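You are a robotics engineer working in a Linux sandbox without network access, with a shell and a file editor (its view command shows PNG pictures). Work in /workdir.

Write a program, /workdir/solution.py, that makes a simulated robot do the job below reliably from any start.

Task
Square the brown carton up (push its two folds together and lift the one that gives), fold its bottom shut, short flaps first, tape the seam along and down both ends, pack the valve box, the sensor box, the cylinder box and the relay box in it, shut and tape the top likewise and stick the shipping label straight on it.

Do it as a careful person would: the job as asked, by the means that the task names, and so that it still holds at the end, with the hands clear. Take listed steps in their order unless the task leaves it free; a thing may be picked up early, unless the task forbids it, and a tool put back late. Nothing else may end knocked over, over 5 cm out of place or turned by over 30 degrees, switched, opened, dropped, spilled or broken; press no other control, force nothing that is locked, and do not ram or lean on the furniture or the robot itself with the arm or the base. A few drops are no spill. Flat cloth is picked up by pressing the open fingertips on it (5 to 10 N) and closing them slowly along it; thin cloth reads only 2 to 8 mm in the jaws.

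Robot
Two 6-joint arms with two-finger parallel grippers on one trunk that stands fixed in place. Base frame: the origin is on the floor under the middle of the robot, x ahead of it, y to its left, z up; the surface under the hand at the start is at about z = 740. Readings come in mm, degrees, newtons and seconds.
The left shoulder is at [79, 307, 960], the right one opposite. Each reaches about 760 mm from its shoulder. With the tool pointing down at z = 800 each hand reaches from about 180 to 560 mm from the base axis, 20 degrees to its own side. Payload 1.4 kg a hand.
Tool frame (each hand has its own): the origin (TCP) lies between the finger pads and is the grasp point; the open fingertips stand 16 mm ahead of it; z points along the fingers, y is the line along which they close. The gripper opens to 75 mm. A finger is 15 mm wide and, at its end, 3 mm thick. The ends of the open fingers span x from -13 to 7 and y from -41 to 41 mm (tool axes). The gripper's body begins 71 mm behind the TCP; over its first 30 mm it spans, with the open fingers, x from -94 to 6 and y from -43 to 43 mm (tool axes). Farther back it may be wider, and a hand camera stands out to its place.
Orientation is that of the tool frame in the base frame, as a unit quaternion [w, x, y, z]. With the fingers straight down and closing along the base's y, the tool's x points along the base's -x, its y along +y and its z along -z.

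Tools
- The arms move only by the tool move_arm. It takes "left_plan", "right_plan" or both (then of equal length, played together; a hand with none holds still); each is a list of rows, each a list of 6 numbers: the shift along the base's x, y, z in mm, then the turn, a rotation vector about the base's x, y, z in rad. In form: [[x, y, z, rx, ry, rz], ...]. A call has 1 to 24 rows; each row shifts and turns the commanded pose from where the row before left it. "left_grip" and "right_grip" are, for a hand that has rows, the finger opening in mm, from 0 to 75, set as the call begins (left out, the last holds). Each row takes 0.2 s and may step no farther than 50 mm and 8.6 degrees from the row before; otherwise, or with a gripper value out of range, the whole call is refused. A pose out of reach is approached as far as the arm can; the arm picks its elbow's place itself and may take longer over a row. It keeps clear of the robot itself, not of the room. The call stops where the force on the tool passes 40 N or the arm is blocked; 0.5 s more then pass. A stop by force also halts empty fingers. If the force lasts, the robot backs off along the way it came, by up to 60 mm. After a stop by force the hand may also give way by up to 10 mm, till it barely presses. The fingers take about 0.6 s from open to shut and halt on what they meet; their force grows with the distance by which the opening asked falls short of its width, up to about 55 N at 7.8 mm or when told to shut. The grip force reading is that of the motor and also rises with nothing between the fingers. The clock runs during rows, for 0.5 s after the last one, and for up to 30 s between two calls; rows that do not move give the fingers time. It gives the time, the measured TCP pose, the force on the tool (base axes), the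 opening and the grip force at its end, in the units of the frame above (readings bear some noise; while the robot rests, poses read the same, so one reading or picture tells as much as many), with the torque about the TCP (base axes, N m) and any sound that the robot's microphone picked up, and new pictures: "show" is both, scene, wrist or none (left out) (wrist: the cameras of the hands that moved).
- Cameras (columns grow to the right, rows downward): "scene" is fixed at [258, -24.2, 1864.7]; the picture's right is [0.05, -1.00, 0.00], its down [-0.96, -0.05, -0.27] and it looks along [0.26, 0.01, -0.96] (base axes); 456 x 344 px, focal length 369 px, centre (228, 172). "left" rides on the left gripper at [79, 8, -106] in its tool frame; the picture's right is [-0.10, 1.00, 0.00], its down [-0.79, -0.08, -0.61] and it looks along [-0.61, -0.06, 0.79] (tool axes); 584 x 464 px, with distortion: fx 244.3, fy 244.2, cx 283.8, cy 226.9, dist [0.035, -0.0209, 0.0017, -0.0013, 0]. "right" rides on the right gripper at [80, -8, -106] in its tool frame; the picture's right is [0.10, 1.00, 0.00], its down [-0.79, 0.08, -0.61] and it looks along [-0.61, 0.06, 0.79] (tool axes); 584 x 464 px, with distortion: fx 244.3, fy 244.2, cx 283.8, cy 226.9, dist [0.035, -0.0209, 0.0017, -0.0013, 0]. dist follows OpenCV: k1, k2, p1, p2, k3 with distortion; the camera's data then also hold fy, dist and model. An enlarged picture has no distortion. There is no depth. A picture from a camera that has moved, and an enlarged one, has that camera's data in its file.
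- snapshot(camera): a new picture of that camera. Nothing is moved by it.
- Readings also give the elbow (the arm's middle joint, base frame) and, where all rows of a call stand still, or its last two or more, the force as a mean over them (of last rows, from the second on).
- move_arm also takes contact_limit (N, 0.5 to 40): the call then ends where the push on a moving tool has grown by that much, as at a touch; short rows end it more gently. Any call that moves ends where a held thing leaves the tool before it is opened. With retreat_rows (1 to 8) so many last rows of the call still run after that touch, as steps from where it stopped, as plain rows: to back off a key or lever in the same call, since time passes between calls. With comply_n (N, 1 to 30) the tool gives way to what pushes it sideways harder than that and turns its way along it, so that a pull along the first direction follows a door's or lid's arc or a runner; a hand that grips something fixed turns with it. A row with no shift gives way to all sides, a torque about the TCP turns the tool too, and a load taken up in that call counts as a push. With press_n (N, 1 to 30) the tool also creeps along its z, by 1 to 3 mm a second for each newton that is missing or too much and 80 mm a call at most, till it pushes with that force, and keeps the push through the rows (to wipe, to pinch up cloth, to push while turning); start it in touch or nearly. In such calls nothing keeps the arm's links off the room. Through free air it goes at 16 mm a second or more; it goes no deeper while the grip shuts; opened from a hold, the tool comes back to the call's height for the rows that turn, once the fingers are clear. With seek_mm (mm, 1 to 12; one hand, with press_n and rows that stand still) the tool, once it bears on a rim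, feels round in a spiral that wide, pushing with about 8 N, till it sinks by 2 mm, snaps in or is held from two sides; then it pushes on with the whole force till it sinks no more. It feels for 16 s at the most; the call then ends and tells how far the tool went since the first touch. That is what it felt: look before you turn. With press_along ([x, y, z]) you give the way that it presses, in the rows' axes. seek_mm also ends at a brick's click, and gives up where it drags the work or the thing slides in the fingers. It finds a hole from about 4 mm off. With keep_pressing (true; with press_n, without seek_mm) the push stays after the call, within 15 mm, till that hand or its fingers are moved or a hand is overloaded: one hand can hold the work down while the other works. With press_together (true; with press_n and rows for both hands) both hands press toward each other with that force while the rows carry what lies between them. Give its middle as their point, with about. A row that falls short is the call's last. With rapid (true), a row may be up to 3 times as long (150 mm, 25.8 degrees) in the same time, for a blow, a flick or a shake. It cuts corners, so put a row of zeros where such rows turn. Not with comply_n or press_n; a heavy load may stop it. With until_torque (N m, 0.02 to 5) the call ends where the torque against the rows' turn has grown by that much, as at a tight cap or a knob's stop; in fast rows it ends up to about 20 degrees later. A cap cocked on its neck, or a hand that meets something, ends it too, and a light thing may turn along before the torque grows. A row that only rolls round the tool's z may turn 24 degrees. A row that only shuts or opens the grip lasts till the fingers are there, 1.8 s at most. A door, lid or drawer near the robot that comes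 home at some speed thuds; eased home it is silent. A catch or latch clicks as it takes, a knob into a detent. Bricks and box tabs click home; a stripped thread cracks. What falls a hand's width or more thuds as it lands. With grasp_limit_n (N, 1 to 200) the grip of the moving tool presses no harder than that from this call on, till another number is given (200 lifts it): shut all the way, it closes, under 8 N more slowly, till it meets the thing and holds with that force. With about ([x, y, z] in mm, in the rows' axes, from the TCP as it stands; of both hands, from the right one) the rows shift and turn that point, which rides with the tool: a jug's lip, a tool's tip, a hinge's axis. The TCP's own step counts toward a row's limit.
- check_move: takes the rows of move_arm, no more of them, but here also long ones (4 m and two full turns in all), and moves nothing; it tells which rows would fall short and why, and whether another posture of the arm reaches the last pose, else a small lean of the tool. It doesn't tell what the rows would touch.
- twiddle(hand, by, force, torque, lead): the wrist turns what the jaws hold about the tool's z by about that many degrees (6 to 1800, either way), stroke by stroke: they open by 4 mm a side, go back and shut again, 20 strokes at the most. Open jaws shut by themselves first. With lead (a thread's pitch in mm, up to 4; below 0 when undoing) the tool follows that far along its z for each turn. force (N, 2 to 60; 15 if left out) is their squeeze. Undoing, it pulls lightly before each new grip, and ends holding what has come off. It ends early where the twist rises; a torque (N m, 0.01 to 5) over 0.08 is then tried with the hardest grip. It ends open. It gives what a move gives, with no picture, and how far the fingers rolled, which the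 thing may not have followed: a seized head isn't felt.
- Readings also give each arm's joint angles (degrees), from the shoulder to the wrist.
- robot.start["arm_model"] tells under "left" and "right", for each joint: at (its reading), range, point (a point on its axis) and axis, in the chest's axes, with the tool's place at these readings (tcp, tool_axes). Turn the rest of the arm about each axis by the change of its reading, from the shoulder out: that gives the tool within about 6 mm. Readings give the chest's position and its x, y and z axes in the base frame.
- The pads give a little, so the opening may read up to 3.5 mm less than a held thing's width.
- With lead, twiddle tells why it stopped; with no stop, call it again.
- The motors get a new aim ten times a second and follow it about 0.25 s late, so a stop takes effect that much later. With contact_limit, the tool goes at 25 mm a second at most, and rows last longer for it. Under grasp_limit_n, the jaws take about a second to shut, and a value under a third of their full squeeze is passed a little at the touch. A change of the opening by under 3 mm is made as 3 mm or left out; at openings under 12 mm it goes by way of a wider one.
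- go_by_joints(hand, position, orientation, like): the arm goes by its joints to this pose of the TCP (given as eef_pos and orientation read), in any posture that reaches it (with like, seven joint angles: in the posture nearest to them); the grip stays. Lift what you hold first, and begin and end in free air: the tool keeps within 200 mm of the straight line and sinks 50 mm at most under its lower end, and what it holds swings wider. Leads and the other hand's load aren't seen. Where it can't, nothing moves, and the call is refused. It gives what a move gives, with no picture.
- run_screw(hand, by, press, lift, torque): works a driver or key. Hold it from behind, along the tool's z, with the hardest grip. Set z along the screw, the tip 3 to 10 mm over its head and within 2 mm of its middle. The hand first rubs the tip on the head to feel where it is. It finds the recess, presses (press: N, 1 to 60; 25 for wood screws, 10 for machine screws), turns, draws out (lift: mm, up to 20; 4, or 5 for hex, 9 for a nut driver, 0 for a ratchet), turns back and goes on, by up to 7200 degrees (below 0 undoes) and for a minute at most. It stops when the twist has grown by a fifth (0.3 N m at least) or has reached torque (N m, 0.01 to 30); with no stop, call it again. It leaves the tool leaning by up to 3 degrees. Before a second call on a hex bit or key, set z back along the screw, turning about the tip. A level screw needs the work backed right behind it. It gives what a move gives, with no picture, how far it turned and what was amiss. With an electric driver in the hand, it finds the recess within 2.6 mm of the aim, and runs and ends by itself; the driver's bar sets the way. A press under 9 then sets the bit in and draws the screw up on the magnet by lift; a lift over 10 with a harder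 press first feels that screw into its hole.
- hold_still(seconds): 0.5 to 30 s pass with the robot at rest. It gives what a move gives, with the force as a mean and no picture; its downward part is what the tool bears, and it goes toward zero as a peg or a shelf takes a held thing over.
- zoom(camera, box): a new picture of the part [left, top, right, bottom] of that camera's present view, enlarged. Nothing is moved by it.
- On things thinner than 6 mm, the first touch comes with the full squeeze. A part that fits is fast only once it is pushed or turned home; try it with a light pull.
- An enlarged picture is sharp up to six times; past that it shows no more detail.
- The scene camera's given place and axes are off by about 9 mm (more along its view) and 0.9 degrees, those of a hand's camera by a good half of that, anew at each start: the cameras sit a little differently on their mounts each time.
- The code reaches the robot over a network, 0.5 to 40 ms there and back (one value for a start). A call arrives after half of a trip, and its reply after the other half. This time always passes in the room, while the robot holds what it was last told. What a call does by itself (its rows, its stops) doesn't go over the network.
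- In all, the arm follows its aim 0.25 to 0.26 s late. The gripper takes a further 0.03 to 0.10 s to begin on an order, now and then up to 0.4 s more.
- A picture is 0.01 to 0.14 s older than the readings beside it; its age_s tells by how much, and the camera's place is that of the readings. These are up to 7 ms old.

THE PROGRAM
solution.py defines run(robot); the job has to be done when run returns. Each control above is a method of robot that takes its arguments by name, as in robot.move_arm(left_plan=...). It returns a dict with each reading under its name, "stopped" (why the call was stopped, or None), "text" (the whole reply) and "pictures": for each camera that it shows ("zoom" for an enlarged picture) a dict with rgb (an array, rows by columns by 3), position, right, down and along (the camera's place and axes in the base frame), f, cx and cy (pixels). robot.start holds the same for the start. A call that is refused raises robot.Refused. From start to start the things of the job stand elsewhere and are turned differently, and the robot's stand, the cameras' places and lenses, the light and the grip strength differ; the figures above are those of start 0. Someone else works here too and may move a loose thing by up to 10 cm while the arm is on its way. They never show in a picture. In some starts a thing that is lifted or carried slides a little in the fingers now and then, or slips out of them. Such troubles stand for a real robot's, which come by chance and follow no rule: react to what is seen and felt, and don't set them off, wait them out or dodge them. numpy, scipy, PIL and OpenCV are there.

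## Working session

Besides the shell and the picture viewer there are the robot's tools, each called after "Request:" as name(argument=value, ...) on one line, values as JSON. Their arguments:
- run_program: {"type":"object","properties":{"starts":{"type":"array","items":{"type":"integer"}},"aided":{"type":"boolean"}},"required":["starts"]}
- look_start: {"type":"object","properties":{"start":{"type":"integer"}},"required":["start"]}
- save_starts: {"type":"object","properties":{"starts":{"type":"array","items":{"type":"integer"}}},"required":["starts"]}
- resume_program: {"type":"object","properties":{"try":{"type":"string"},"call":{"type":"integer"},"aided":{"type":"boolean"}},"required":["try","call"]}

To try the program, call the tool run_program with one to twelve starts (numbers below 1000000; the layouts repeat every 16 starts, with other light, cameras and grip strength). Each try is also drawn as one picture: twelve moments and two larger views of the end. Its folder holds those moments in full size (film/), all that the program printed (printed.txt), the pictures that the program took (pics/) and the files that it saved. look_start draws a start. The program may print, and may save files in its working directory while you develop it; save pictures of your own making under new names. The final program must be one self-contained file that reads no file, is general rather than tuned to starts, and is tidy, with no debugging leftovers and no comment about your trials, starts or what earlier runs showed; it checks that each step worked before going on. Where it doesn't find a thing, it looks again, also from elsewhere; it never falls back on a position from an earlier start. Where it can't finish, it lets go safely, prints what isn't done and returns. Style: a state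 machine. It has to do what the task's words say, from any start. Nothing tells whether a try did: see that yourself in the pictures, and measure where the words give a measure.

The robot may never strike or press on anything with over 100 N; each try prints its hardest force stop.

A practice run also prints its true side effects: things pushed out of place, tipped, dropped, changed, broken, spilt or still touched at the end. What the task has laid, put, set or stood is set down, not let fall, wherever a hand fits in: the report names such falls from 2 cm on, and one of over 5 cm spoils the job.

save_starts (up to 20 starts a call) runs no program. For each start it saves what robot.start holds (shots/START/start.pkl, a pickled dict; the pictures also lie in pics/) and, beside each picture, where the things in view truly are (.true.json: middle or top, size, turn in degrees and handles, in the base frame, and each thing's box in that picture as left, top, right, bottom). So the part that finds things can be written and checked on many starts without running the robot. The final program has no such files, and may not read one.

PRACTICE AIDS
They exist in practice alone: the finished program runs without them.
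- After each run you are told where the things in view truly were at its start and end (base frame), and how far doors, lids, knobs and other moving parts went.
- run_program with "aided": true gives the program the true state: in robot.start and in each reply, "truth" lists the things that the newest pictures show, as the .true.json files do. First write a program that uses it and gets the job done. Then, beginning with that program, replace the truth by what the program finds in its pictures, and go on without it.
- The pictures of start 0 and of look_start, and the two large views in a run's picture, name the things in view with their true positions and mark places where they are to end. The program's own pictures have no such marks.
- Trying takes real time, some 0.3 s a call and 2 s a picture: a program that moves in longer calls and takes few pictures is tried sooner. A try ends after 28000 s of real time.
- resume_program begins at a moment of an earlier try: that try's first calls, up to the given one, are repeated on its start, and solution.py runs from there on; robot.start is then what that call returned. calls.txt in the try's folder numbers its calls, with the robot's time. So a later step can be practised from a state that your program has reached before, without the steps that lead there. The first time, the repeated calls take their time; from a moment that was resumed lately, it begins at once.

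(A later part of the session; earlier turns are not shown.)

```bash
cd /workdir && cat xdev.py dev.py show.sh; cat solution.py; cat t.py; ls old
```

```text
"""throw-away experiment support on the new motion layer, with truth"""
import sys; sys.path[:0]=['/workdir/src','/workdir']
import dev as D
from dev import log, Spy, TrueCarton, zoom_at, load_all, carton_plates, GUN_BALLS
import glob, os, pickle, time
from c_room import *
def key(r): return np.r_[r['time']*10,r['left_eef_pos'],r['right_eef_pos']]
class XArms(Arms):
    def __init__(s,robot):
        Arms.__init__(s,robot)
        if robot.start.get('time',0)>0:
            best=None
            for f in sorted(glob.glob('/workdir/runs/*/aims.pkl'),key=os.path.getmtime)[::-1][:40]:
                for k,a in load_all(f):
                    d=np.abs(np.array(k)-key(robot.start)).sum()
                    if best is None or d<best[0]: best=(d,a,f)
            if best and best[0]<8: log('resumed',best[0],best[2]); s.sent=best[1]
            else: log('NOT RESUMED')
        s.out=open('aims.pkl','wb')
    def play(s,*a,**k):
        try: Arms.play(s,*a,**k)
        finally: pickle.dump((key(s.reply),dict(s.sent)),s.out); s.out.flush()
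ROLLER=vec(141,-50,0)
def hold(a,x=-62): return frame(vec(x,-17,-4),vec(np.sin(a),0,-np.cos(a)),x=vec(1,0,0))
def gun_pose(p,d,th): return frame(p,cross(UP,d),x=-toward(d,UP,th))@pose(-ROLLER)
class X:
    def __init__(s,robot):
        s.robot=Spy(robot); s.A=XArms(s.robot); s.cam=s.robot.snapshot(camera='scene')['pictures']['scene']
        s.C=TrueCarton(s.robot).say(); s.M=Mover(s.A,s.blocks); s.H=hold(rad(15)); s.err=ZERO; s.frame()
    def blocks(s):
        B=[('table',pose((700,0,TABLE-100)),vec(500,1500,100)),('chest',pose((0,0,680)),vec(155,450,200))]
        for n,t in s.robot.truth.items():
            if n.endswith(' box') or n=='label feeder': B.append((n,pose(t['centre'],rz(rad(t['yaw']))),vec(*t['size'])/2))
        for (w,e),(m,a,b,n) in carton_plates(s.C.shear,s.C.flaps).items():
            B.append((f'carton {w} {e}',s.C.T@frame(m,n,x=a),vec(norm(a),norm(b),1.75)))
        return B
    def frame(s):
        C=s.C; s.d=level(C.T[:3,0]); s.n=cross(UP,s.d); s.c=C.T[:3,3].copy(); s.o=s.c+52.5*UP; s.B=np.array([s.d,s.n,UP]); return s.d,s.n
    def P(s,*p): return s.o+vec(*p)@s.B
    def shot(s,p=(0,0,0),size=450): zoom_at(s.robot,s.cam,s.P(*p),size)
    def state(s,tag=''):
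        A=s.A; log(f'[{s.robot.n}] {tag} t={A.reply["time"]}',*[f"{h[0].upper()} tip{s.B@(A.tip(h)-s.o)} e{s.B@(A.tip(h)-apply(A.aim(h),TIP))} F{s.B@A.exerted(h)} g{A.opening(h)}" for h in SIDE])
    def gun_held(s):
        s.M.held['right']=np.column_stack([apply(inv(s.H),GUN_BALLS[:,:3]),GUN_BALLS[:,3]]); s.A.weight['right']=(4.2,apply(inv(s.H),vec(15,0,0))); s.at=apply(inv(s.H),ROLLER)
    def G(s,p,th,F=(0,0,0)): return Push(gun_pose(s.P(*p)-s.err,s.d,th)@s.H,vec(*F)@s.B,s.at)
    def true_roller(s):
        t=s.robot.truth['red tape gun']; c=vec(*t['centre']); Gn=s.A.now('right')@inv(s.H)
        if not t.get('handles'): return apply(Gn,ROLLER)+c-Gn[:3,3]
        u=unit(vec(*t['handles'][0])-c); z=unit(Gn[:3,2]-u*(u@Gn[:3,2])); x=rot(-z*np.arctan2(-17,-94))@u
        return c+141*x-50*cross(z,x)
    def measure(s): s.err=s.true_roller()-apply(s.A.now('right'),s.at); log('   err',s.B@s.err)
    def gun(s,tag=''):
        s.C.update(); q=s.B@(apply(s.A.now('right'),s.at)+s.err-s.o)
        log(f'[{s.robot.n}] {tag} goal',s.B@(apply(s.A.aim('right'),s.at)+s.err-s.o),'read',q,'true',s.B@(s.true_roller()-s.o),'F',s.B@s.A.exerted('right',s.at),'carton',(s.B@(s.C.T[:3,3]-s.c)).round(0))
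        return q
    def thing(s,n): t=s.robot.truth.get(n,{}); log('    ',n,*[t.get(k) for k in ('centre','yaw','tilt','foot_top_z')])
CAM=frame(vec(80,-8,-106),vec(-.61,.06,.79),x=vec(.1,1,0))
def look(x,h,P,dirs,dist=200,size=None):
    def mk(v,a):
        v=unit(v); return {h:[frame(P-dist*v,v,x=vec(np.cos(a),np.sin(a),.01))@pose(R=rx(-.42))@inv(CAM)]}
    o=x.M.best([(5*k,v,a) for k,v in enumerate(dirs) for a in np.arange(0,6.28,.3)],mk,opening=75,beside=OTHER[h],need=10)
    if o is None: return log('no look')
    x.M.travel({h:mk(*o)[h][0]},{h:75}); p=x.robot.snapshot(camera=h)['pictures'][h]
    if size: zoom_at(x.robot,p,P,size,h)
def gun_blocks(G): return [('gun roll',G@pose(vec(37,9.5,0)),vec(50,50,29)),('gun head',G@pose(vec(120,-35,0)),vec(35,28,29)),('gun handle',G@pose(vec(-85,-17,-9)),vec(68,14,20))]
def carry(x,goal,yaw,turn,F=7):
    A,M,C=x.A,x.M,x.C; C.say(); d,n=x.frame(); C0=C.T.copy(); y0=heading(d); r0=np.round(np.arctan2(C0[2,1],C0[2,2])/(np.pi/2))*np.pi/2
    def at(t,up,k=1):
        r=r0+t*turn; low=78*abs(np.sin(r))+max(52.5*np.cos(r),-126*np.cos(r))
        return pose(vec(*(C0[:2,3]+t*(goal-C0[:2,3])),TABLE+up+low),rz(y0+t*(rad(yaw)-y0))@rx(r0+k*t*turn))@inv(C0)
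    def way(k): return [at(t,15,k) for t in np.linspace(0,1,7)]+[at(1,-4,k)]
    P={}; G={'left':50,'right':0}
    for h in SIDE:
        e=-SIDE[h]*d
        def mk(a,u,s,k):
            T=frame(x.c-113.5*e,toward(e,toward(-n,-UP,u),a),x=s*e); T=T@pose(-vec(7 if s>0 else -13,0,16))
            return {h:[shifted(T,-22*e),T]+[W@T for W in way(k)]+[way(k)[-1]@shifted(T,-22*e)]}
        opts=[(0,a,u,-1,1) for a in (20,28) for u in range(0,91,15)]+[(abs(a-50)*.2+(1-k)*30,a,u,1,k) for a in (45,55,65,72) for u in range(0,61,10) for k in (1,.8,.6)]
        o=M.choose('carry',opts,mk,opening=G[h],ignore=('carton',),plenty=25); P[h]=mk(*o)[h]; log(h,o,M.slack(mk(*o),Room(M.blocks(),ignore=('carton',)),G[h]))
    M.travel({h:P[h][0] for h in P},G); x.state()
    W=[np.eye(4)]*2+way(1)
    def go(*ks): A.move({h:[Push(P[h][k],-SIDE[h]*F*W[k][:3,:3]@d) for k in ks] for h in P},mm=25,degrees=7.6); x.state(ks); C.say()
    go(1); go(2,3,4,5,6,7,8); go(9)
    A.move({h:[P[h][9],P[h][10]] for h in P}); C.say()
import numpy as np, pickle, time, os
from PIL import Image
from mot import *
np.set_printoptions(precision=1,suppress=True,linewidth=200)
_log=open('log.txt','a',buffering=1)
def log(*a): print(*a,file=_log)
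class Spy:
    """wraps robot: counts calls, logs stops and sounds"""
    def __init__(s,robot):
        s.r=robot; s.start=robot.start; s.Refused=robot.Refused; s.n=0; s.truth={}
        s.take(robot.start)
    def take(s,r):
        if r.get('truth'): s.last=r
        for t in r.get('truth',[]) or []: s.truth[t['name']]=t
    def __getattr__(s,name):
        f=getattr(s.r,name)
        def g(**k):
            r=f(**k); s.n+=1; s.take(r)
            std=('taken','time','left_','right_','chest','left joints allow','right joints allow','stops so far')
            ex=[l for l in r['text'].split('\n') if not l.startswith(std) and 'times; it has' not in l and l.strip()]
            if ex: log(f'   [{s.n}] {name}:',' | '.join(ex))
            return r
        return g
def project(pic,P):
    d=np.asarray(P,float)-pic['position']
    z=d@pic['along']
    return np.stack([pic['cx']+pic['f']*(d@pic['right'])/z, pic['cy']+pic['f']*(d@pic['down'])/z],-1)
def zoom_at(robot,cam,P,size,camera='scene'):
    u,v=project(cam,P); H,W=cam['rgb'].shape[:2]
    w=min(W,size*cam['f']/((np.asarray(P)-cam['position'])@cam['along'])); h=w*H/W
    u=np.clip(u,w/2,W-w/2); v=np.clip(v,h/2,H-h/2)
    return robot.zoom(camera=camera,box=[int(round(x)) for x in (u-w/2,v-h/2,u+w/2,v+h/2)])['pictures']['zoom']
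def state(A,tag=''):
    log(f'[{A.robot.n}] {tag} t={A.reply["time"]}',*[f"{h[0].upper()} p{A.now[h][:3,3]} e{A.now[h][:3,3]-A.aim[h][:3,3]} F{A.force[h]} g{A.gap[h]}" for h in SIDE])
def carton_state(robot):
    T=robot.truth; c=T.get('brown carton',{})
    s=f"   carton {c.get('centre')} yaw {c.get('yaw')} tilt {c.get('tilt')} |"
    for n,t in sorted(T.items()):
        if 'now' in t and abs(t['now'])>1.5 and 'back wall' not in n: s+=' '+''.join(w[0] for w in n.split()[2:])+f"={t['now']:.0f}"
    log(s)
def joints(A,h):
    J=jacobian(h,A.q[h]); tau=J.T@np.r_[A.force[h],A.torque[h]]
    log('      ',h,'dq',np.degrees(A.q[h]-ik(h,A.aim[h])[0]).round(2).tolist(),'tau',tau.round(2).tolist())
K=vec(80,80,80,10,10,10)
def loaded(h,T,F,at=vec(0,0,16)):
    q=ik(h,T)[0]; W=np.r_[F,np.cross(T[:3,:3]@at/1000,F)]
    return fk(h,q+jacobian(h,q).T@W/K)
def tip(p,z,**k):
    return tool(p-16*unit(z),z,**k)
def tipnow(A,h): return apply(A.now[h],vec(0,0,16))
import glob
class DevArms(Arms):
    """remembers the commanded poses per call so that a resumed run knows them"""
    def __init__(s,robot):
        s.hist={}
        Arms.__init__(s,robot)
        key=s.key(robot.start)
        if robot.start.get('time',0)>0:
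            best=None
            for f in sorted(glob.glob('/workdir/runs/*/aims.pkl'),key=os.path.getmtime)[::-1][:40]:
                for k,a in load_all(f):
                    d=np.abs(np.array(k)-key).sum()
                    if best is None or d<best[0]: best=(d,a,f)
                if best and best[0]<0.01: break
            if best and best[0]<8: log('resumed',best[0],best[2]); s.aim=best[1]
        s.out=open('aims.pkl','wb')
    def key(s,r): return np.r_[r['time']*10,r['left_eef_pos'],r['right_eef_pos']]
    def play(s,paths,*a,**k):
        for h,p in paths.items():
            for T in p:
                q,m=ik(h,T)
                if m<-0.02 and m<ik(h,s.aim[h])[1]-.02: raise ValueError(f'{h} cannot reach {T[:3,3]} z {T[:3,2]} q {np.degrees(q)}')
        ok=Arms.play(s,paths,*a,**k); s.dump(); return ok
    def dump(s):
        pickle.dump((s.key(s.reply),dict(s.aim)),s.out); s.out.flush()
    def wait(s,t):
        s.read(s.robot.hold_still(seconds=t)); s.dump()
def load_all(f):
    out=[]
    with open(f,'rb') as h:
        while True:
            try: out.append(pickle.load(h))
            except Exception: return out
FRICTION=vec(.6,.9,.9,.12,.1,.1)
def torques(h,q,loads):
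    """joint torques with which the tool exerts forces F at base points P"""
    p=fk(h,q)[:3,3]; W=np.zeros(6)
    for F,P in loads: W+=np.r_[F,np.cross((P-p)/1000,F)]
    return jacobian(h,q).T@W
def pushing(h,T,*loads):
    q=ik(h,T)[0]
    return fk(h,q+torques(h,q,loads)/K)
def exerted(A,h,P,*known):
    q=A.q[h]; tau=K*(ik(h,A.aim[h])[0]-q)-torques(h,q,known)
    M=np.array([torques(h,q,[(e,P)]) for e in np.eye(3)]).T
    return np.linalg.lstsq(M/FRICTION[:,None],tau/FRICTION,rcond=None)[0]
ROLLER=vec(141,-50,0)
def gun_pose(p,d,th):
    x=-(np.cos(th)*d+np.sin(th)*UP)
    return tool(p,np.cross(UP,d),x=x)@pose(-ROLLER)
def hold(a,x=-62): return tool(vec(x,-17,-4),vec(np.sin(a),0,-np.cos(a)),x=vec(1,0,0))
from plan import *
from scipy.optimize import least_squares
class TrueCarton:
    def __init__(s,robot): s.robot=robot; s.T=None; s.shear=np.radians(2); s.flaps={}; s.fresh=set()
    def key(s,n):
        w=n.split()[2:]
        return ('front',0) if not w else (w[0],{'wall':0,'top':1,'bottom':-1}[w[1]])
    def update(s,reply=None):
        reply=reply or s.robot.last
        ts=[t for t in reply['truth'] if t['name'].startswith('brown carton')]
        pts=[]; s.fresh=set(); ang=None; shear=None
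        for t in ts:
            if 'inside' in t['name']: pts.append((None,vec(*t['top']))); continue
            k=s.key(t['name']); pts.append((k,vec(*t['centre']))); s.fresh.add(k)
            if k[1]: s.flaps[k]=np.radians(t['now'])
            elif k[0]!='front': shear=np.radians(180-t['now'] if k[0]=='back' else t['now'])
        def fit(sh):
            P=carton_plates(sh,s.flaps)
            M=np.array([P[k][0] if k else P['front',0][0]+vec(0,76.7,-45) for k,_ in pts]); W=np.array([p for _,p in pts])
            R=Rotation.align_vectors(W-W.mean(0),M-M.mean(0))[0].as_matrix(); T=pose(W.mean(0)-R@M.mean(0),R)
            return np.sqrt(((apply(T,M)-W)**2).sum(1).mean()),sh,T
        if len(pts)<3: log('   few truth',len(pts)); return s
        s.err,s.shear,s.T=fit(shear) if shear is not None else min((fit(a) for a in np.radians(np.arange(2,179))),key=lambda r:r[0]+.01*abs(r[1]-s.shear))
        if hasattr(s,'room'): true_room(s.room,s.robot,s)
        return s
    def plate(s,*k):
        m,a,b,n=carton_plates(s.shear,s.flaps)[k]; R=s.T[:3,:3]
        return apply(s.T,m),R@a,R@b,R@n
    def say(s,tag=''):
        s.update(); R=s.T[:3,:3]
        f=' '.join(f"{k[0][0]}{'t' if k[1]>0 else 'b'}{'=' if k in s.fresh else '~'}{np.degrees(a):.0f}" for k,a in sorted(s.flaps.items(),key=lambda x:(x[0][1],x[0][0])) if abs(a)>.03)
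        log(f"[{s.robot.n}] {tag} carton {s.T[:3,3].round(0)} yaw {np.degrees(np.arctan2(R[1,0],R[0,0])):.0f} cant {np.degrees(np.arcsin(R[2,0])):.0f} roll {np.degrees(np.arctan2(R[2,1],R[2,2])):.0f} shear {np.degrees(s.shear):.0f} {f}"+(f' err {s.err:.1f}' if s.err>2 else ''))
        return s

def true_room(room,robot,C=None):
    for n,t in robot.truth.items():
        if n.endswith(' box') or n=='label feeder':
            room.put(n,pose(t['centre'],rz(rad(t['yaw']))),vec(*t['size'])/2)
    if C: room.put_carton(C.T,C.shear,C.flaps)
def setup(robot):
    robot=Spy(robot); A=DevArms(robot); cam=robot.snapshot(camera='scene')['pictures']['scene']
    C=TrueCarton(robot).say(); room=Room(); true_room(room,robot,C); M=Mover(A,room)
    C.room=room
    return robot,A,cam,C,room,M
GUN_BALLS=np.array([[37,9.5,0,58],[141,-50,14,14],[141,-50,-14,14],[129,-23,14,12],[129,-23,-14,12],[105,-25,0,25]]+[[x,-17,0,19] for x in (-140,-115,-90)],float)
class GunTest:
    def __init__(s,robot):
        s.robot,s.A,s.cam,s.C,s.room,s.M=setup(robot); s.H=hold(rad(15)); s.frame(); s.err=vec(0,0,0)
    def frame(s):
        C=s.C; s.d=unit(C.T[:3,0]*vec(1,1,0)); s.n=np.cross(UP,s.d); s.o=C.T[:3,3]+52.5*UP; s.B=np.array([s.d,s.n,UP])
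    def held(s): s.room.held['right']=np.column_stack([apply(inv(s.H),GUN_BALLS[:,:3]),GUN_BALLS[:,3]])
    def P(s,*p): return s.o+vec(*p)@s.B
    def cmd(s,p,th,F=(0,0,0)):
        p=s.P(*p)-s.err; Gp=gun_pose(p,s.d,rad(th))
        return pushing('right',Gp@s.H,(3.6*UP,apply(Gp,vec(15,0,0))),(vec(*F)@s.B,p))
    def rep(s,tag):
        A=s.A; Gn=A.now['right']@inv(s.H); p=apply(Gn,ROLLER); F=exerted(A,'right',p,(3.6*UP,apply(Gn,vec(15,0,0)))); t=s.robot.truth['red tape gun']
        s.C.say(tag)
        log('     roller',s.B@(p+s.err-s.o),'F',s.B@F,'th',np.degrees(np.arcsin(-Gn[2,0])).round(1),'gunerr',s.B@(vec(*t['centre'])-Gn[:3,3]),'Ltip',s.B@(tipnow(A,'left')-s.o),'LF',s.B@exerted(A,'left',tipnow(A,'left')))
        new=set(s.robot.truth)-getattr(s,'names',set(s.robot.truth)); s.names=set(s.robot.truth)
        for k in new: log('NEW',s.robot.truth[k])
    def shot(s,p=(0,0,0),size=420): zoom_at(s.robot,s.cam,s.P(*p),size)
    def left(s,p,t,F=(0,0,0)):
        return loaded('left',tip(s.P(*p),-np.sin(rad(t))*s.d-np.cos(rad(t))*UP,x=s.d),vec(*F)@s.B)
def true_roller(g):
    t=g.robot.truth['red tape gun']; c=vec(*t['centre']); Gn=g.A.now['right']@inv(g.H)
    if not t.get('handles'): return apply(Gn,ROLLER)+c-Gn[:3,3]
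    u=unit(vec(*t['handles'][0])-c); z=unit(Gn[:3,2]-u*(u@Gn[:3,2])); x=rot(z,-np.arctan2(-17,-94))@u
    return c+141*x-50*np.cross(z,x)
def g_now(g):
    Gn=g.A.now['right']@inv(g.H); p=apply(Gn,ROLLER)
    return g.B@(p+g.err-g.o),g.B@exerted(g.A,'right',p,(3.6*UP,apply(Gn,vec(15,0,0))))
def g_go(g,p,th,F,tag=''):
    g.A.move({'right':g.cmd(p,th,F)},mm=8,deg=3); q,f=g_now(g); g.C.update()
    log(f'[{g.robot.n}]{tag} to',vec(*p),round(th),vec(*F),'read',q,'F',f,'true',g.B@(true_roller(g)-g.o),'carton',(g.B@(g.C.T[:3,3]+52.5*UP-g.o)).round(0),[round(np.degrees(g.C.flaps[w,-1])) for w in ('front','back')])
    return q,f
#!/bin/bash
# show.sh [cols] [scale] [pattern] : log + montage of last run
d=$(ls -d runs/* | sort -t/ -k2 -n | tail -1); echo $d; cat $d/log.txt; rm -f v/a.png
python3 mont.py v/a.png ${1:-4} ${2:-1} $(ls $d/pics/*${3-zoom}.png | grep -v /000_ | tail -${4:-16})
import sys; sys.path.insert(0,'/workdir')
from xdev import *
def run(robot):
    robot=Spy(robot); A=Arms(robot); rec=[]
    M=Mover(A,lambda:[('table',pose((700,0,TABLE)),vec(500,1500,80)),('chest',pose((0,0,680)),vec(155,450,200))])
    def keep(tag,r):
        for c,p in r['pictures'].items():
            p=dict(p); p['rgb']=cv2.imencode('.png',p['rgb'])[1]
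            rec.append(dict(tag=tag,camera=c,pic=p,reply={k:v for k,v in A.reply.items() if k not in('pictures','truth')},truth=r.get('truth')))
    def snap(tag,*cs):
        for c in cs: keep(tag,robot.snapshot(camera=c))
    keep('start',robot.start)
    down=lambda p,t: frame(p,-UP,x=vec(*p)-vec(*t))
    try:
        M.travel({'left':down((270,400,980),(500,100,0)),'right':down((110,-600,980),(520,-560,0))})
        snap('park','scene','left','right'); cam=robot.start['pictures']['scene']; T=robot.truth
        C=TrueCarton(robot); c=vec(*T['brown carton']['centre']); L=vec(*T['shipping label']['centre'])
        zoom_at(robot,cam,c+vec(0,-75,0),600); keep('park',robot.last)
        zoom_at(robot,cam,vec(480,100,760),700); keep('park',robot.last)
        g=vec(*T['red tape gun']['centre']); log(T['red tape gun'],T.get('label feeder'),T['brown carton'],sorted(n for n in T if 'carton' not in n))
        s=vec(60,-300,0); p=s+level(g-s)*min(440,norm((g-s)[:2])-90); p[2]=900
        M.travel({'left':down((400,180,920),(600,0,0)),'right':down(p,g+vec(50,60,0))},{'left':0,'right':0})
        snap('near','left','right')
        M.travel({'left':frame(vec(410,max(c[1]+130,-90),880),vec(.2,-.7,-1),x=-AHEAD),'right':frame(vec(400,max(c[1]-280,-500),860),vec(.1,.27,-1),x=-AHEAD)})
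        snap('folds','left','right')
    finally: pickle.dump((rec,robot.truth),open('rec.pkl','wb'))
import sys; sys.path.insert(0,'src')
from e_strokes import *
class A:
    def opening(s,h): return 0
w=World(); M=Mover(A(),w.blocks); C=w.carton
def hold(a,x=-64): return frame(vec(x,-17,-6),toward(-UP,AHEAD,a),x=AHEAD)
def ev(W,f,opts,opening=0,**room):
    R=Room(w.blocks(),**room); best=-99
    for c,*o in sorted(opts,key=lambda o:o[0]):
        best=max(best,M.slack(placed(W,f(*o)),R,opening,enough=best))
        if best>=15: break
    return best
ops={'short':lambda W:ev(W,short_flap_strokes,choices((50,58,42),(180,160,200),(.5,.2,.9)),touch=('carton',),ignore=('carton left','carton right')),
 'creL':lambda W:ev(W,lambda *o:crease_stroke('left',*o),choices((0,8,16),(32,24)),66,ignore=('carton left',)),
 'creR':lambda W:ev(W,lambda *o:crease_stroke('right',*o),choices((0,8,16),(32,24)),66,ignore=('carton right',)),
 'long':lambda W:ev(W,long_flap_strokes,choices((40,48,32),(171,155),(110,130,90)),ignore=('carton',)),
 'hold':lambda W:ev(W,holding_stroke,choices((45,53,37)),40,ignore=('carton',)),
 'steady':lambda W:ev(W,steadying_stroke,choices((-50,),(45,35,52),(130,115,145)),30,ignore=('carton',)),
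 'gun15':lambda W:ev(W,lambda:gun_stroke(inv(hold(15)),UP_AND_OVER+LEAN_FORWARD+DOWN_THE_END+CUT),[(0,)],22,ignore=('carton',)),
 'gun25':lambda W:ev(W,lambda:gun_stroke(inv(hold(25)),UP_AND_OVER+LEAN_FORWARD+DOWN_THE_END+CUT),[(0,)],22,ignore=('carton',))}
C.angles[0]=rad(90); print(list(ops))
for q in (2,0):
  for yaw in (115,125,135):
    print('quarters',q,'yaw',yaw)
    for x in (490,450,410):
        row=[]
        for y in (-50,-110,-170,-230):
            C.T=C.resting((x,y),rad(yaw),q); row.append(' '.join(f'{min(f(C.lid()),15):3.0f}' for f in ops.values()))
        print(x,' | '.join(row))
carton.py
dev.py
kin.py
mot.py
plan.py
shape.py
```

```bash
cd /workdir && ls runs/048_start5 runs/045_start5 runs/030_start5; for r in 045_start5 ; do echo == $r; cat runs/$r/solution.py 2>/dev/null; done
```

```text
runs/030_start5:
aims.pkl
calls.txt
film
film.png
log.txt
pics
printed.txt
solution.py

runs/045_start5:
aims.pkl
cal.pkl
calls.txt
film
film.png
log.txt
pics
printed.txt
solution.py

runs/048_start5:
aims.pkl
calls.txt
film
film.png
log.txt
pics
printed.txt
solution.py
== 045_start5
import sys; sys.path.insert(0,'/workdir')
from dev import *
def run(robot):
    t0=time.time()
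    robot=Spy(robot); A=DevArms(robot); room=Room(); M=Mover(A,room)
    room.put('stuff',pose((700,0,740)),vec(500,900,85)); room.put('card',pose((900,-300,740)),vec(240,300,350))
    M.travel('right',tool(vec(200,-650,950),-UP,x=vec(-.4,1,0)))
    M.travel('left',tool(vec(250,550,950),-UP,x=vec(-.6,-1,0)))
    robot.snapshot(camera='scene'); t=robot.truth['sensor box']; u=rz(rad(t['yaw']))[:,0]
    T=max((tool(vec(*t['centre'])+8*UP,-UP,x=s*u) for s in (1,-1)),key=lambda T:ik('left',T)[1])
    M.travel('left',shifted(T,110*UP),70); A.settle({'left':shifted(T,50*UP)},2); A.move({'left':shifted(A.aim['left'],-50*UP)},mm=15)
    A.grip('left',0,grasp_limit_n=25); A.move({'left':shifted(T,130*UP)},mm=25)
    rng=np.random.default_rng(1); data=[]
    while len(data)<45:
        p=vec(rng.uniform(300,550),rng.uniform(-200,200),rng.uniform(890,1020)); z=rng.normal(0,.6,3)+vec(.3,-.3,-1)
        T=tool(p,z,x=rng.normal(0,1,3))
        if M.slack({'left':[T]},gap=40)<25 or np.abs(ik('left',T)[0]-A.q['left']).max()>1.1: continue
        try: M.travel('left',T)
        except Trouble: continue
        tr=[x for x in A.reply['truth'] if x['name']=='sensor box']
        if tr: data.append(dict(q=A.q['left'],aim=A.aim['left'],now=A.now['left'],t=tr[0],F=A.force['left'],tq=A.torque['left']))
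        if robot.n>110: break
    pickle.dump(data,open('cal.pkl','wb')); log(len(data),A.reply['time'],t0,time.time()-t0)
```

```bash
cd /workdir && for r in 027 028 029 030 031; do echo "== $r"; cat runs/${r}_start5/solution.py | tail -n +3; echo "-- log"; tail -22 runs/${r}_start5/log.txt | cut -c1-220; done
```

```text
== 027
def run(robot):
    robot=Spy(robot); A=DevArms(robot); cam=robot.snapshot(camera='scene')['pictures']['scene']
    C=TrueCarton(robot).say()
    def shot(): zoom_at(robot,cam,vec(420,-80,880),520)
    pl,pr=tipnow(A,'left'),tipnow(A,'right'); log(pl,pr,A.now['right'][:3,2])
    L=lambda p,t: tip(p,vec(.3,-np.sin(np.radians(t)),-np.cos(np.radians(t))),y=vec(0,1,0))
    R=lambda p,t: tip(p,vec(.3,np.sin(np.radians(t)),-np.cos(np.radians(t))),y=vec(0,1,0))
    hinge=vec(pr[0],pr[1],743); r=pr[2]-743
    def go(d,tl,dy=0):
        a=np.radians(d)
        A.move({'left':L(pl+vec(0,-dy,0),tl),'right':R(hinge+r*vec(0,-np.cos(a),np.sin(a))+vec(0,6-dy,0),50)},mm=10,deg=4); C.say(f'{d}')
    go(90,50,20)
    for d in (100,110,120,128): go(d,55,30)
    shot()
    go(105,55,30); go(75,55,30); A.wait(2); C.say('free')
    A.move({'left':shifted(A.aim['left'],vec(0,20,20)),'right':shifted(A.aim['right'],vec(0,-50,60))})
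    A.move({'left':shifted(A.aim['left'],vec(-60,40,150))}); C.say(); shot()
-- log
[1]  carton [422. -92. 820.] yaw 92 cant 1 roll 90 shear 90 lt=2
[424.8  22.2 743. ] [ 420.2 -204.3  891.6] [ 0.2  0.9 -0.3]
[2] 90 carton [422. -95. 820.] yaw 91 cant 1 roll 90 shear 87 
   [3] move_arm: stopped in row 2 (left hand): the force on the tool passed its limit at 40 N (the readings are from after the stop); the commanded pose is now the measured one
[3] 100 carton [422. -94. 820.] yaw 91 cant 1 roll 90 shear 89 
   [4] move_arm: stopped in row 4 (left hand): the force on the tool passed its limit at 40 N (the readings are from after the stop); the commanded pose is now the measured one
[4] 110 carton [424. -87. 821.] yaw 91 cant 1 roll 90 shear 95 
[5] 120 carton [428. -74. 817.] yaw 90 cant 2 roll 90 shear 112 
[6] 128 carton [427. -82. 815.] yaw 89 cant 6 roll 90 shear 133 
[8] 105 carton [ 421. -101.  813.] yaw 90 cant -0 roll 90 shear 113 
[9] 75 carton [ 421. -140.  818.] yaw 90 cant 0 roll 90 shear 82 
[10] free carton [ 421. -140.  818.] yaw 90 cant -0 roll 90 shear 82 
[12]  carton [ 421. -153.  815.] yaw 90 cant 0 roll 90 shear 72 
== 028
rad=np.radians
def run(robot):
    robot=Spy(robot); A=DevArms(robot); cam=robot.snapshot(camera='scene')['pictures']['scene']
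    C=TrueCarton(robot).say()
    def shot(): zoom_at(robot,cam,vec(410,-80,900),480)
    m,a,b,n=C.plate('back',-1); e=-unit(b); l=C.T[:3,0]
    z=np.cos(rad(38))*e-np.sin(rad(38))*l
    T=tool(m+b+14*e+15*l,z,x=l)
    pre=shifted(T,-50*e)
    A.swing({'left':shifted(pre,vec(0,40,40)),'right':tool(vec(380,-420,1000),vec(.5,0,-1),x=vec(-1,0,0))},grip={'left':50})
    A.move({'left':[pre,T]},mm=15); C.say('in'); state(A)
    A.grip('left',0); C.say('pinched')
    rel=inv(C.T)@T; C0=C.T
    goal=vec(410,-80); yaw0=np.arctan2(C0[1,0],C0[0,0])
    def at(t,up):
        r=np.pi/2*(1+t)
        p=vec(*(C0[:2,3]+t*(goal-C0[:2,3])),740+up+76*np.sin(r)-127*np.cos(r))
        return pose(p,rz(yaw0+t*(rad(120)-yaw0))@rx(r))@rel
    A.move({'left':[at(t,12) for t in np.linspace(0.1,1,10)]},mm=20,deg=5); C.say('up'); state(A)
    A.move({'left':at(1,-5)},mm=8); C.say('down'); state(A)
    A.grip('left',30); C.say('open')
    A.move({'left':A.aim['left']@pose(vec(0,0,-70))},mm=15); C.say('free'); shot()
    # short flaps
    c=C.T[:3,3].copy(); d=unit(C.T[:3,0]*vec(1,1,0)); n=np.cross(UP,d); top=c[2]+47
    def L(s,h,t=45): return tip(vec(*c[:2],top+h)+s*d,-np.sin(rad(t))*d-np.cos(rad(t))*UP,x=d)
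    def R(s,h,t=45): return tip(vec(*c[:2],top+h)-s*d,np.sin(rad(t))*d-np.cos(rad(t))*UP-.5*n,x=n)
    A.swing({'left':L(150,110),'right':R(150,110)},grip={'left':0,'right':0})
    A.move({'left':L(135,55),'right':R(135,55)},mm=15); C.say('ready')
    for f in (0,15,30,45,60,75,90,110):
        f=rad(f)
        s,h=112-55*np.sin(f)+5*np.cos(f),55*np.cos(f)+5*np.sin(f)
        A.move({'left':L(s,h,45-f*8),'right':R(s,h,45-f*8)},mm=8); C.say(f'{np.degrees(f):.0f}')
    shot(); state(A)
    A.move({'left':[L(70,60),L(150,110)],'right':[R(70,60),R(150,110)]},mm=12); A.wait(2); C.say('released'); shot()
-- log
[1]  carton [ 421. -153.  815.] yaw 90 cant 0 roll 90 shear 72 
   [3] move_arm: left hand out of reach, approached as far as the arm can: row 2 (row 2: the arm would meet the robot's body; short by 4.0 mm and 0.0 degrees)
[3] in carton [ 418. -174.  806.] yaw 93 cant 0 roll 90 shear 57 
[3]  t=44.9 L p[ 259.9 -139.3  911.2] e[0. 0. 0.] F[-0.3  4.2  2.9] g49.6 R p[ 381.5 -419.4  998. ] e[ 1.5  0.6 -2. ] F[ 1.1 -1.3  0.6] g0.0
[4] pinched carton [ 418. -174.  806.] yaw 93 cant 0 roll 90 shear 57 
[5] up carton [ 418. -174.  806.] yaw 93 cant 0 roll 90 shear 57 
[5]  t=50.7 L p[472.3 -25.7 991.1] e[ 0.  -1.9  3.3] F[ 0.2 -0.9  1.2] g0.0 R p[ 381.5 -419.2  998. ] e[ 1.5  0.8 -2. ] F[ 0.9 -2.   0.5] g0.0
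[6] down carton [ 418. -174.  806.] yaw 93 cant 0 roll 90 shear 57 
[6]  t=51.8 L p[470.8 -24.1 974.2] e[-1.5 -0.3  3.4] F[ 0.4 -0.7  4. ] g0.0 R p[ 381.4 -419.2  998. ] e[ 1.4  0.8 -2. ] F[ 2.5 -1.5  0.6] g0.0
[7] open carton [ 418. -174.  806.] yaw 93 cant 0 roll 90 shear 57 
[8] free carton [ 418. -174.  806.] yaw 93 cant 0 roll 90 shear 57 
[11] ready carton [ 418. -174.  806.] yaw 93 cant 0 roll 90 shear 57 
[12] 0 carton [ 418. -174.  806.] yaw 93 cant 0 roll 90 shear 57 
[13] 15 carton [ 418. -174.  806.] yaw 93 cant 0 roll 90 shear 57 
[14] 30 carton [ 418. -174.  806.] yaw 93 cant 0 roll 90 shear 57 
[15] 45 carton [ 418. -174.  806.] yaw 93 cant 0 roll 90 shear 57 
[16] 60 carton [ 418. -174.  806.] yaw 93 cant 0 roll 90 shear 57 
[17] 75 carton [ 419. -171.  805.] yaw 93 cant 0 roll 90 shear 55 
[18] 90 carton [ 420. -167.  800.] yaw 93 cant -0 roll 90 shear 49 
[19] 110 carton [ 420. -162.  791.] yaw 94 cant 0 roll 90 shear 39 
[20]  t=65.2 L p[ 415.7 -110.   861.6] e[ 0.8 -2.9  8.5] F[-9.4  8.5 -1. ] g0.0 R p[ 417.5 -239.7  858.9] e[ 3.7 -0.2  7.3] F[-0.8 -0.7  2.6] g0.0
[22] released carton [ 418. -157.  796.] yaw 94 cant -0 roll 90 shear 44 
== 029
import re
rad=np.radians
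def run(robot):
    raw=robot; robot=Spy(robot); A=DevArms(robot); cam=robot.start['pictures']['scene']
    out=[]
    A.swing({'right':tool(vec(250,-650,1000),vec(.3,-.5,-1),x=vec(-1,1,0))})
    P=vec(400,-130,1100); v=unit(cam['position']-P)
    z=unit(vec(.6,-.8,0)); z=unit(z-v*(z@v))
    for x,g in ((-v,0),(-v,75),(np.cross(v,z),0)):
        A.swing({'left':tool(P,z,x=x)},grip={'left':g}); A.wait(1)
        out.append((zoom_at(robot,cam,apply(A.now['left'],vec(-20,0,-120)),460),A.q['left'],A.gap['left']))
    pickle.dump(out,open('pics.pkl','wb'))
    A.swing({'left':tool(vec(400,100,1050),vec(1,-.5,-.6),x=-UP)})
    def probe(h,Ts):
        rows=[]; last=A.aim[h]
        for T in Ts:
            rows.append([float(v) for v in (*(T[:3,3]-last[:3,3]),*turn_between(last,T))]); last=T
        return raw.check_move(**{h+'_plan':rows})['text']
    res=[]
    for z0,dn,roll,y in [(z0,dn,roll,y) for z0 in (790,850,900,940) for dn in (0,20) for roll in (0,1,-1) for y in (-100,)]:
        zz=rz(rad(-30))@ry(rad(dn))[:,0]; x=-UP if roll==0 else vec(0,roll,0)
        Ts=[tool(vec(400-10*i,y,z0),zz,x=x) for i in range(22)]
        t=probe('left',Ts); res.append((Ts,t)); log(z0,dn,roll,t[:150] if len(res)>1 else t)
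    pickle.dump(res,open('probe.pkl','wb'))
-- log
790 0 -1 left hand would fall short: row 1, 2, 3, 4, 5, 6, 7, 8, 9, 10, 11, 12, 13, 14, 15, 16, 17, 18, 19, 20, 21, 22 (row 1: joint 4 at its end (1 is at the 
790 20 0 left hand would fall short: row 13, 14, 15, 16, 17, 18, 19, 20, 21, 22 (row 13: the arm would meet the robot's body; short by 7.0 mm and 0.0 degrees; 
790 20 1 left hand would fall short: row 3, 4, 5, 6, 7, 8, 9, 10, 11, 12, 13, 14, 15, 16, 17, 18, 19, 20, 21, 22 (row 3: the arm would meet the robot's body; s
790 20 -1 left hand would fall short: row 5, 6, 7, 8, 9, 10, 11, 12, 13, 14, 15, 16, 17, 18, 19, 20, 21, 22 (row 5: the arm would meet the robot's body; short b
850 0 0 left hand would fall short: row 5, 6, 7, 8, 9, 10, 11, 12, 13, 14, 15, 16, 17, 18, 19, 20, 21, 22 (row 5: the arm would meet the robot's body; short b
850 0 1 left hand would fall short: row 1, 2, 3, 4, 5, 6, 7, 8, 9, 10, 11, 12, 13, 14, 15, 16, 17, 18, 19, 20, 21, 22 (row 1: the arm would meet the robot's b
850 0 -1 left hand would fall short: row 1, 2, 3, 4, 5, 6, 7, 8, 9, 10, 11, 12, 13, 14, 15, 16, 17, 18, 19, 20, 21, 22 (row 1: joint 4 at its end (1 is at the 
850 20 0 left hand would fall short: row 12, 13, 14, 15, 16, 17, 18, 19, 20, 21, 22 (row 12: the arm would meet the robot's body; short by 12.0 mm and 0.0 degr
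850 20 1 left hand would fall short: row 13, 14, 15, 16, 17, 18, 19, 20, 21, 22 (row 13: the arm would meet the robot's body; short by 5.0 mm and 0.0 degrees; 
850 20 -1 left hand would fall short: row 16, 17, 18, 19, 20, 21, 22 (row 16: joint 6 at its end (1 is at the shoulder); short by 13.0 mm and 1.0 degrees; no cl
900 0 0 left hand would fall short: row 13, 14, 15, 16, 17, 18, 19, 20, 21, 22 (row 13: the arm would meet the robot's body; short by 4.0 mm and 0.0 degrees; 
900 0 1 left hand would fall short: row 4, 5, 6, 7, 8, 9, 10, 11, 12, 13, 14, 15, 16, 17, 18, 19, 20, 21, 22 (row 4: the arm would meet the robot's body; shor
900 0 -1 left hand would fall short: row 3, 4, 5, 6, 7, 8, 9, 10, 11, 12, 13, 14, 15, 16, 17, 18, 19, 20, 21, 22 (row 3: joint 4 at its end (1 is at the should
900 20 0 left hand would fall short: row 12, 13, 14, 15, 16, 17, 18, 19, 20, 21, 22 (row 12: the arm would meet the robot's body; short by 9.0 mm and 0.0 degre
900 20 1 every row is in reach
900 20 -1 left hand would fall short: row 16, 17, 18, 19, 20, 21, 22 (row 16: joint 6 at its end (1 is at the shoulder); short by 13.0 mm and 1.0 degrees; no cl
940 0 0 left hand would fall short: row 13, 14, 15, 16, 17, 18, 19, 20, 21, 22 (row 13: the arm would meet the robot's body; short by 4.0 mm and 0.0 degrees; 
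940 0 1 every row is in reach
940 0 -1 left hand would fall short: row 18, 19 (row 18: joint 4 at its end (1 is at the shoulder); short by 10.0 mm and 1.0 degrees; no clear posture reaches 
940 20 0 every row is in reach
940 20 1 every row is in reach
940 20 -1 left hand would fall short: row 16, 17, 18, 19, 20, 21, 22 (row 16: joint 6 at its end (1 is at the shoulder); short by 13.0 mm and 1.0 degrees; no cl
== 030
def run(robot):
    robot,A,cam,C,room,M=setup(robot)
    def shot(): zoom_at(robot,cam,vec(410,-80,900),480)
    m,a,b,n=C.plate('back',-1); e=-unit(b); l=C.T[:3,0]
    def grip(skew,dn):
        R=rot(l,rad(dn)); z=np.cos(rad(skew))*e-np.sin(rad(skew))*l
        T=tool(m+b+16*e+10*l,R@z,x=R@(l+e))
        return {'left':[shifted(T,-50*R@e),T]}
    M.travel('right',tool(vec(380,-420,1000),vec(.5,0,-1),x=vec(-1,0,0)))
    o=M.best([(dn+abs(sk-45)*.2,sk,dn) for sk in (35,45,55,62) for dn in (0,5,10,15)],grip,gap=40,touch=('carton back -1',)); log(M.note)
    pre,T=grip(*o)['left']
    M.travel('left',pre,40); A.settle({'left':pre},1)
    A.move({'left':shifted(A.aim['left'],T[:3,3]-pre[:3,3])},mm=15); C.say('in'); state(A)
    A.grip('left',0); C.say('pinched'); assert A.gap['left']>1.5
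    C0=C.T; rel=inv(C.T)@grip(o[0],0)['left'][1]
    goal=vec(410,-80); yaw0=np.arctan2(C0[1,0],C0[0,0])
    def at(t,up):
        r=np.pi/2*(1+t)
        p=vec(*(C0[:2,3]+t*(goal-C0[:2,3])),740+up+76*np.sin(r)-127*np.cos(r))
        return pose(p,rz(yaw0+t*(rad(120)-yaw0))@rx(r))@rel
    A.move({'left':[at(t,12) for t in np.linspace(0.2,1,9)]},mm=20,deg=5); C.say('up'); state(A)
    A.move({'left':at(1,-5)},mm=8); C.say('down'); state(A)
    A.grip('left',30); C.say('open')
    A.move({'left':shifted(A.aim['left']@pose(vec(0,0,-40)),vec(0,0,40))},mm=15); C.say('free'); shot()
    # short flaps
    c=C.T[:3,3].copy(); d=unit(C.T[:3,0]*vec(1,1,0)); n=np.cross(UP,d); top=c[2]+47
    def L(s,h,t=45): return tip(vec(*c[:2],top+h)+s*d,-np.sin(rad(t))*d-np.cos(rad(t))*UP,x=d)
    def R(s,h,t=45): return tip(vec(*c[:2],top+h)-s*d,np.sin(rad(t))*d-np.cos(rad(t))*UP-.5*n,x=n)
    M.travel('left',L(145,55),0); M.travel('right',R(145,55),0); A.settle({'left':L(145,55),'right':R(145,55)},1); C.say('ready')
    for f in (0,15,30,45,60,75,90,105,120):
        f=rad(f)
        s,h=112-55*np.sin(f)+5*np.cos(f),55*np.cos(f)+5*np.sin(f)
        g={'left':[L(s,h,50-f*4)],'right':[R(s,h,45-f*8)]}
        A.move(g,mm=8); C.say(f'{np.degrees(f):.0f} slack {M.slack(g,ignore=("carton left","carton right")):.0f}')
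    shot(); state(A)
    A.move({'left':[L(70,60),L(150,110)],'right':[R(70,60),R(150,110)]},mm=12); A.wait(2); C.say('released'); shot()
-- log
[1]  carton [ 421. -153.  815.] yaw 90 cant 0 roll 90 shear 72 
([45, 15], 1)
[6] in carton [ 421. -153.  815.] yaw 90 cant 0 roll 90 shear 72 
[6]  t=49.4 L p[ 305.8 -162.7  882.8] e[-2.1  2.2  0.2] F[-2.6  2.6  2.8] g40.0 R p[ 379.5 -418.7  997.8] e[-0.5  1.3 -2.2] F[ 3.6 -2.6  0.6] g0.0
[7] pinched carton [ 421. -155.  817.] yaw 90 cant -3 roll 90 shear 63 bb=-12
[8] up carton [413. -87. 871.] yaw 120 cant -1 roll 177 shear 70 
[8]  t=55.1 L p[476.8 -56.9 996.1] e[-1.4  0.8  6.1] F[0.3 0.  0.9] g2.6 R p[ 379.4 -418.6  997.8] e[-0.6  1.4 -2.2] F[ 3.3 -2.3  1.7] g0.0
[9] down carton [410. -89. 866.] yaw 120 cant -0 roll -180 shear 70 bb=2
[9]  t=56.2 L p[478.1 -57.4 986.9] e[-0.1  0.3 13.9] F[ 5.9 -3.4  8.9] g2.6 R p[ 379.3 -418.6  997.8] e[-0.7  1.4 -2.2] F[ 2.5 -2.   0.9] g0.0
[10] open carton [410. -89. 866.] yaw 120 cant -0 roll 180 shear 70 
[11] free carton [410. -89. 866.] yaw 120 cant 0 roll 180 shear 70 
[15] ready carton [410. -89. 866.] yaw 120 cant -0 roll 180 shear 70 
[16] 0 slack 29 carton [410. -89. 866.] yaw 120 cant 0 roll 180 shear 70 
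[17] 15 slack 39 carton [412. -92. 866.] yaw 120 cant -0 roll 180 shear 72 lb=6 rb=4
[18] 30 slack 44 carton [414. -92. 866.] yaw 120 cant 0 roll -180 shear 73 fb=-2 lb=16 rb=9
[19] 45 slack 37 carton [417. -92. 866.] yaw 120 cant -0 roll -180 shear 74 bb=-2 fb=-6 lb=27 rb=15
[20] 60 slack 34 carton [419. -92. 866.] yaw 120 cant -0 roll -180 shear 75 bb=-5 fb=-8 lb=36 rb=28
[21] 75 slack 34 carton [424. -96. 866.] yaw 120 cant 0 roll -180 shear 79 bb=-7 fb=-7 lb=44 rb=44
[22] 90 slack 18 carton [428. -98. 866.] yaw 120 cant 0 roll -180 shear 83 bb=-8 fb=-6 lb=53 rb=58 bt=10
[23] 105 slack 7 carton [ 432. -100.  866.] yaw 120 cant -0 roll -180 shear 86 bb=-5 fb=-4 lb=64 rb=70 bt=12
[24] 120 slack -2 carton [429. -99. 866.] yaw 120 cant -0 roll 180 shear 88 lb=87 rb=96 bt=6
[25]  t=72.0 L p[386.7 -36.1 932.1] e[ 12.4 -10.3  30.1] F[-1.9  4.2  5.5] g0.0 R p[ 458.1 -157.2  925.5] e[20.  -5.3 22.9] F[ 0.6 -1.3  5.5] g0.0
== 031
def run(robot):
    robot,A,cam,C,room,M=setup(robot)
    def shot(): zoom_at(robot,cam,vec(420,-90,900),480)
    c=C.T[:3,3].copy(); d=unit(C.T[:3,0]*vec(1,1,0)); n=np.cross(UP,d); top=c[2]+47
    def L(s,h,t=45): return tip(vec(*c[:2],top+h)+s*d,-np.sin(rad(t))*d-np.cos(rad(t))*UP,x=d)
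    def R(s,h,t=45): return tip(vec(*c[:2],top+h)-s*d,np.sin(rad(t))*d-np.cos(rad(t))*UP-.5*n,x=n)
    def go(f,F,r=50,t=None):
        f=rad(f); s,h=112-r*np.sin(f)+5*np.cos(f),r*np.cos(f)+5*np.sin(f)
        TL,TR=L(s,h,t or 50-f*8),R(s,h,t or 45-f*8)
        g={'left':[loaded('left',TL,-F*(np.cos(f)*d+np.sin(f)*UP))],'right':[loaded('right',TR,-F*(-np.cos(f)*d+np.sin(f)*UP))]}
        A.move(g,mm=8); C.say(f'{np.degrees(f):.0f} slack {M.slack({"left":[TL],"right":[TR]},ignore=("carton left","carton right")):.0f}')
        log('    F',exerted(A,'left',tipnow(A,'left')),exerted(A,'right',tipnow(A,'right')))
    go(90,4); go(60,0); go(30,0); go(5,0); A.wait(2); C.say('released after 90'); shot()
    go(60,2); go(90,4); go(105,5); go(120,5); go(130,5); shot()
    go(90,0); go(60,0); go(30,0); A.wait(2); C.say('released after 130'); shot()
    A.wait(10); C.say()
-- log
    F [-0.2  0.6  1.7] [-0.2 -0.1  0.9]
[5] 5 slack 23 carton [ 429. -100.  866.] yaw 120 cant 0 roll -180 shear 86 lb=48 rb=51
    F [-0.3  0.6  1.8] [0.  0.  0.7]
[6] released after 90 carton [ 429. -100.  866.] yaw 120 cant 0 roll -180 shear 86 lb=48 rb=51
[8] 60 slack 40 carton [427. -97. 866.] yaw 120 cant -0 roll -180 shear 86 bb=-2 fb=-2 lb=57 rb=58
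    F [ 1.4 -1.5 -2.5] [-0.3  1.8 -1.3]
[9] 90 slack 22 carton [428. -96. 866.] yaw 120 cant 0 roll -180 shear 88 lb=94 rb=96
    F [ 0.8 -1.3 -5.5] [ 0.   0.6 -2.9]
[10] 105 slack 14 carton [428. -97. 866.] yaw 120 cant 0 roll 180 shear 88 lb=114 rb=112
    F [-0.2  0.6 -5.3] [ 1.2  0.1 -4.7]
[11] 120 slack 12 carton [428. -97. 866.] yaw 120 cant 0 roll 180 shear 88 lb=129 rb=130
    F [-0.6  1.8 -4.6] [ 1.4 -0.8 -4. ]
[12] 130 slack 14 carton [428. -96. 866.] yaw 120 cant 0 roll 180 shear 88 lb=139 rb=135
    F [-1.   2.3 -4.1] [ 2.  -1.1 -4.6]
[14] 90 slack 22 carton [428. -97. 866.] yaw 120 cant 0 roll 180 shear 87 lb=101 rb=97
    F [-1.   1.4  2.6] [-0.4 -1.5  2.2]
[15] 60 slack 40 carton [428. -97. 866.] yaw 120 cant -0 roll -180 shear 87 lb=87 rb=73
    F [-0.4  0.7  2.1] [-0.1  0.1  0.7]
[16] 30 slack 41 carton [428. -97. 866.] yaw 120 cant -0 roll -180 shear 87 lb=87 rb=73
    F [-0.5  1.   2.2] [-0.5 -0.2  0.9]
[17] released after 130 carton [428. -97. 866.] yaw 120 cant -0 roll -180 shear 87 lb=87 rb=73
[19]  carton [428. -97. 866.] yaw 120 cant -0 roll -180 shear 87 lb=87 rb=73
```

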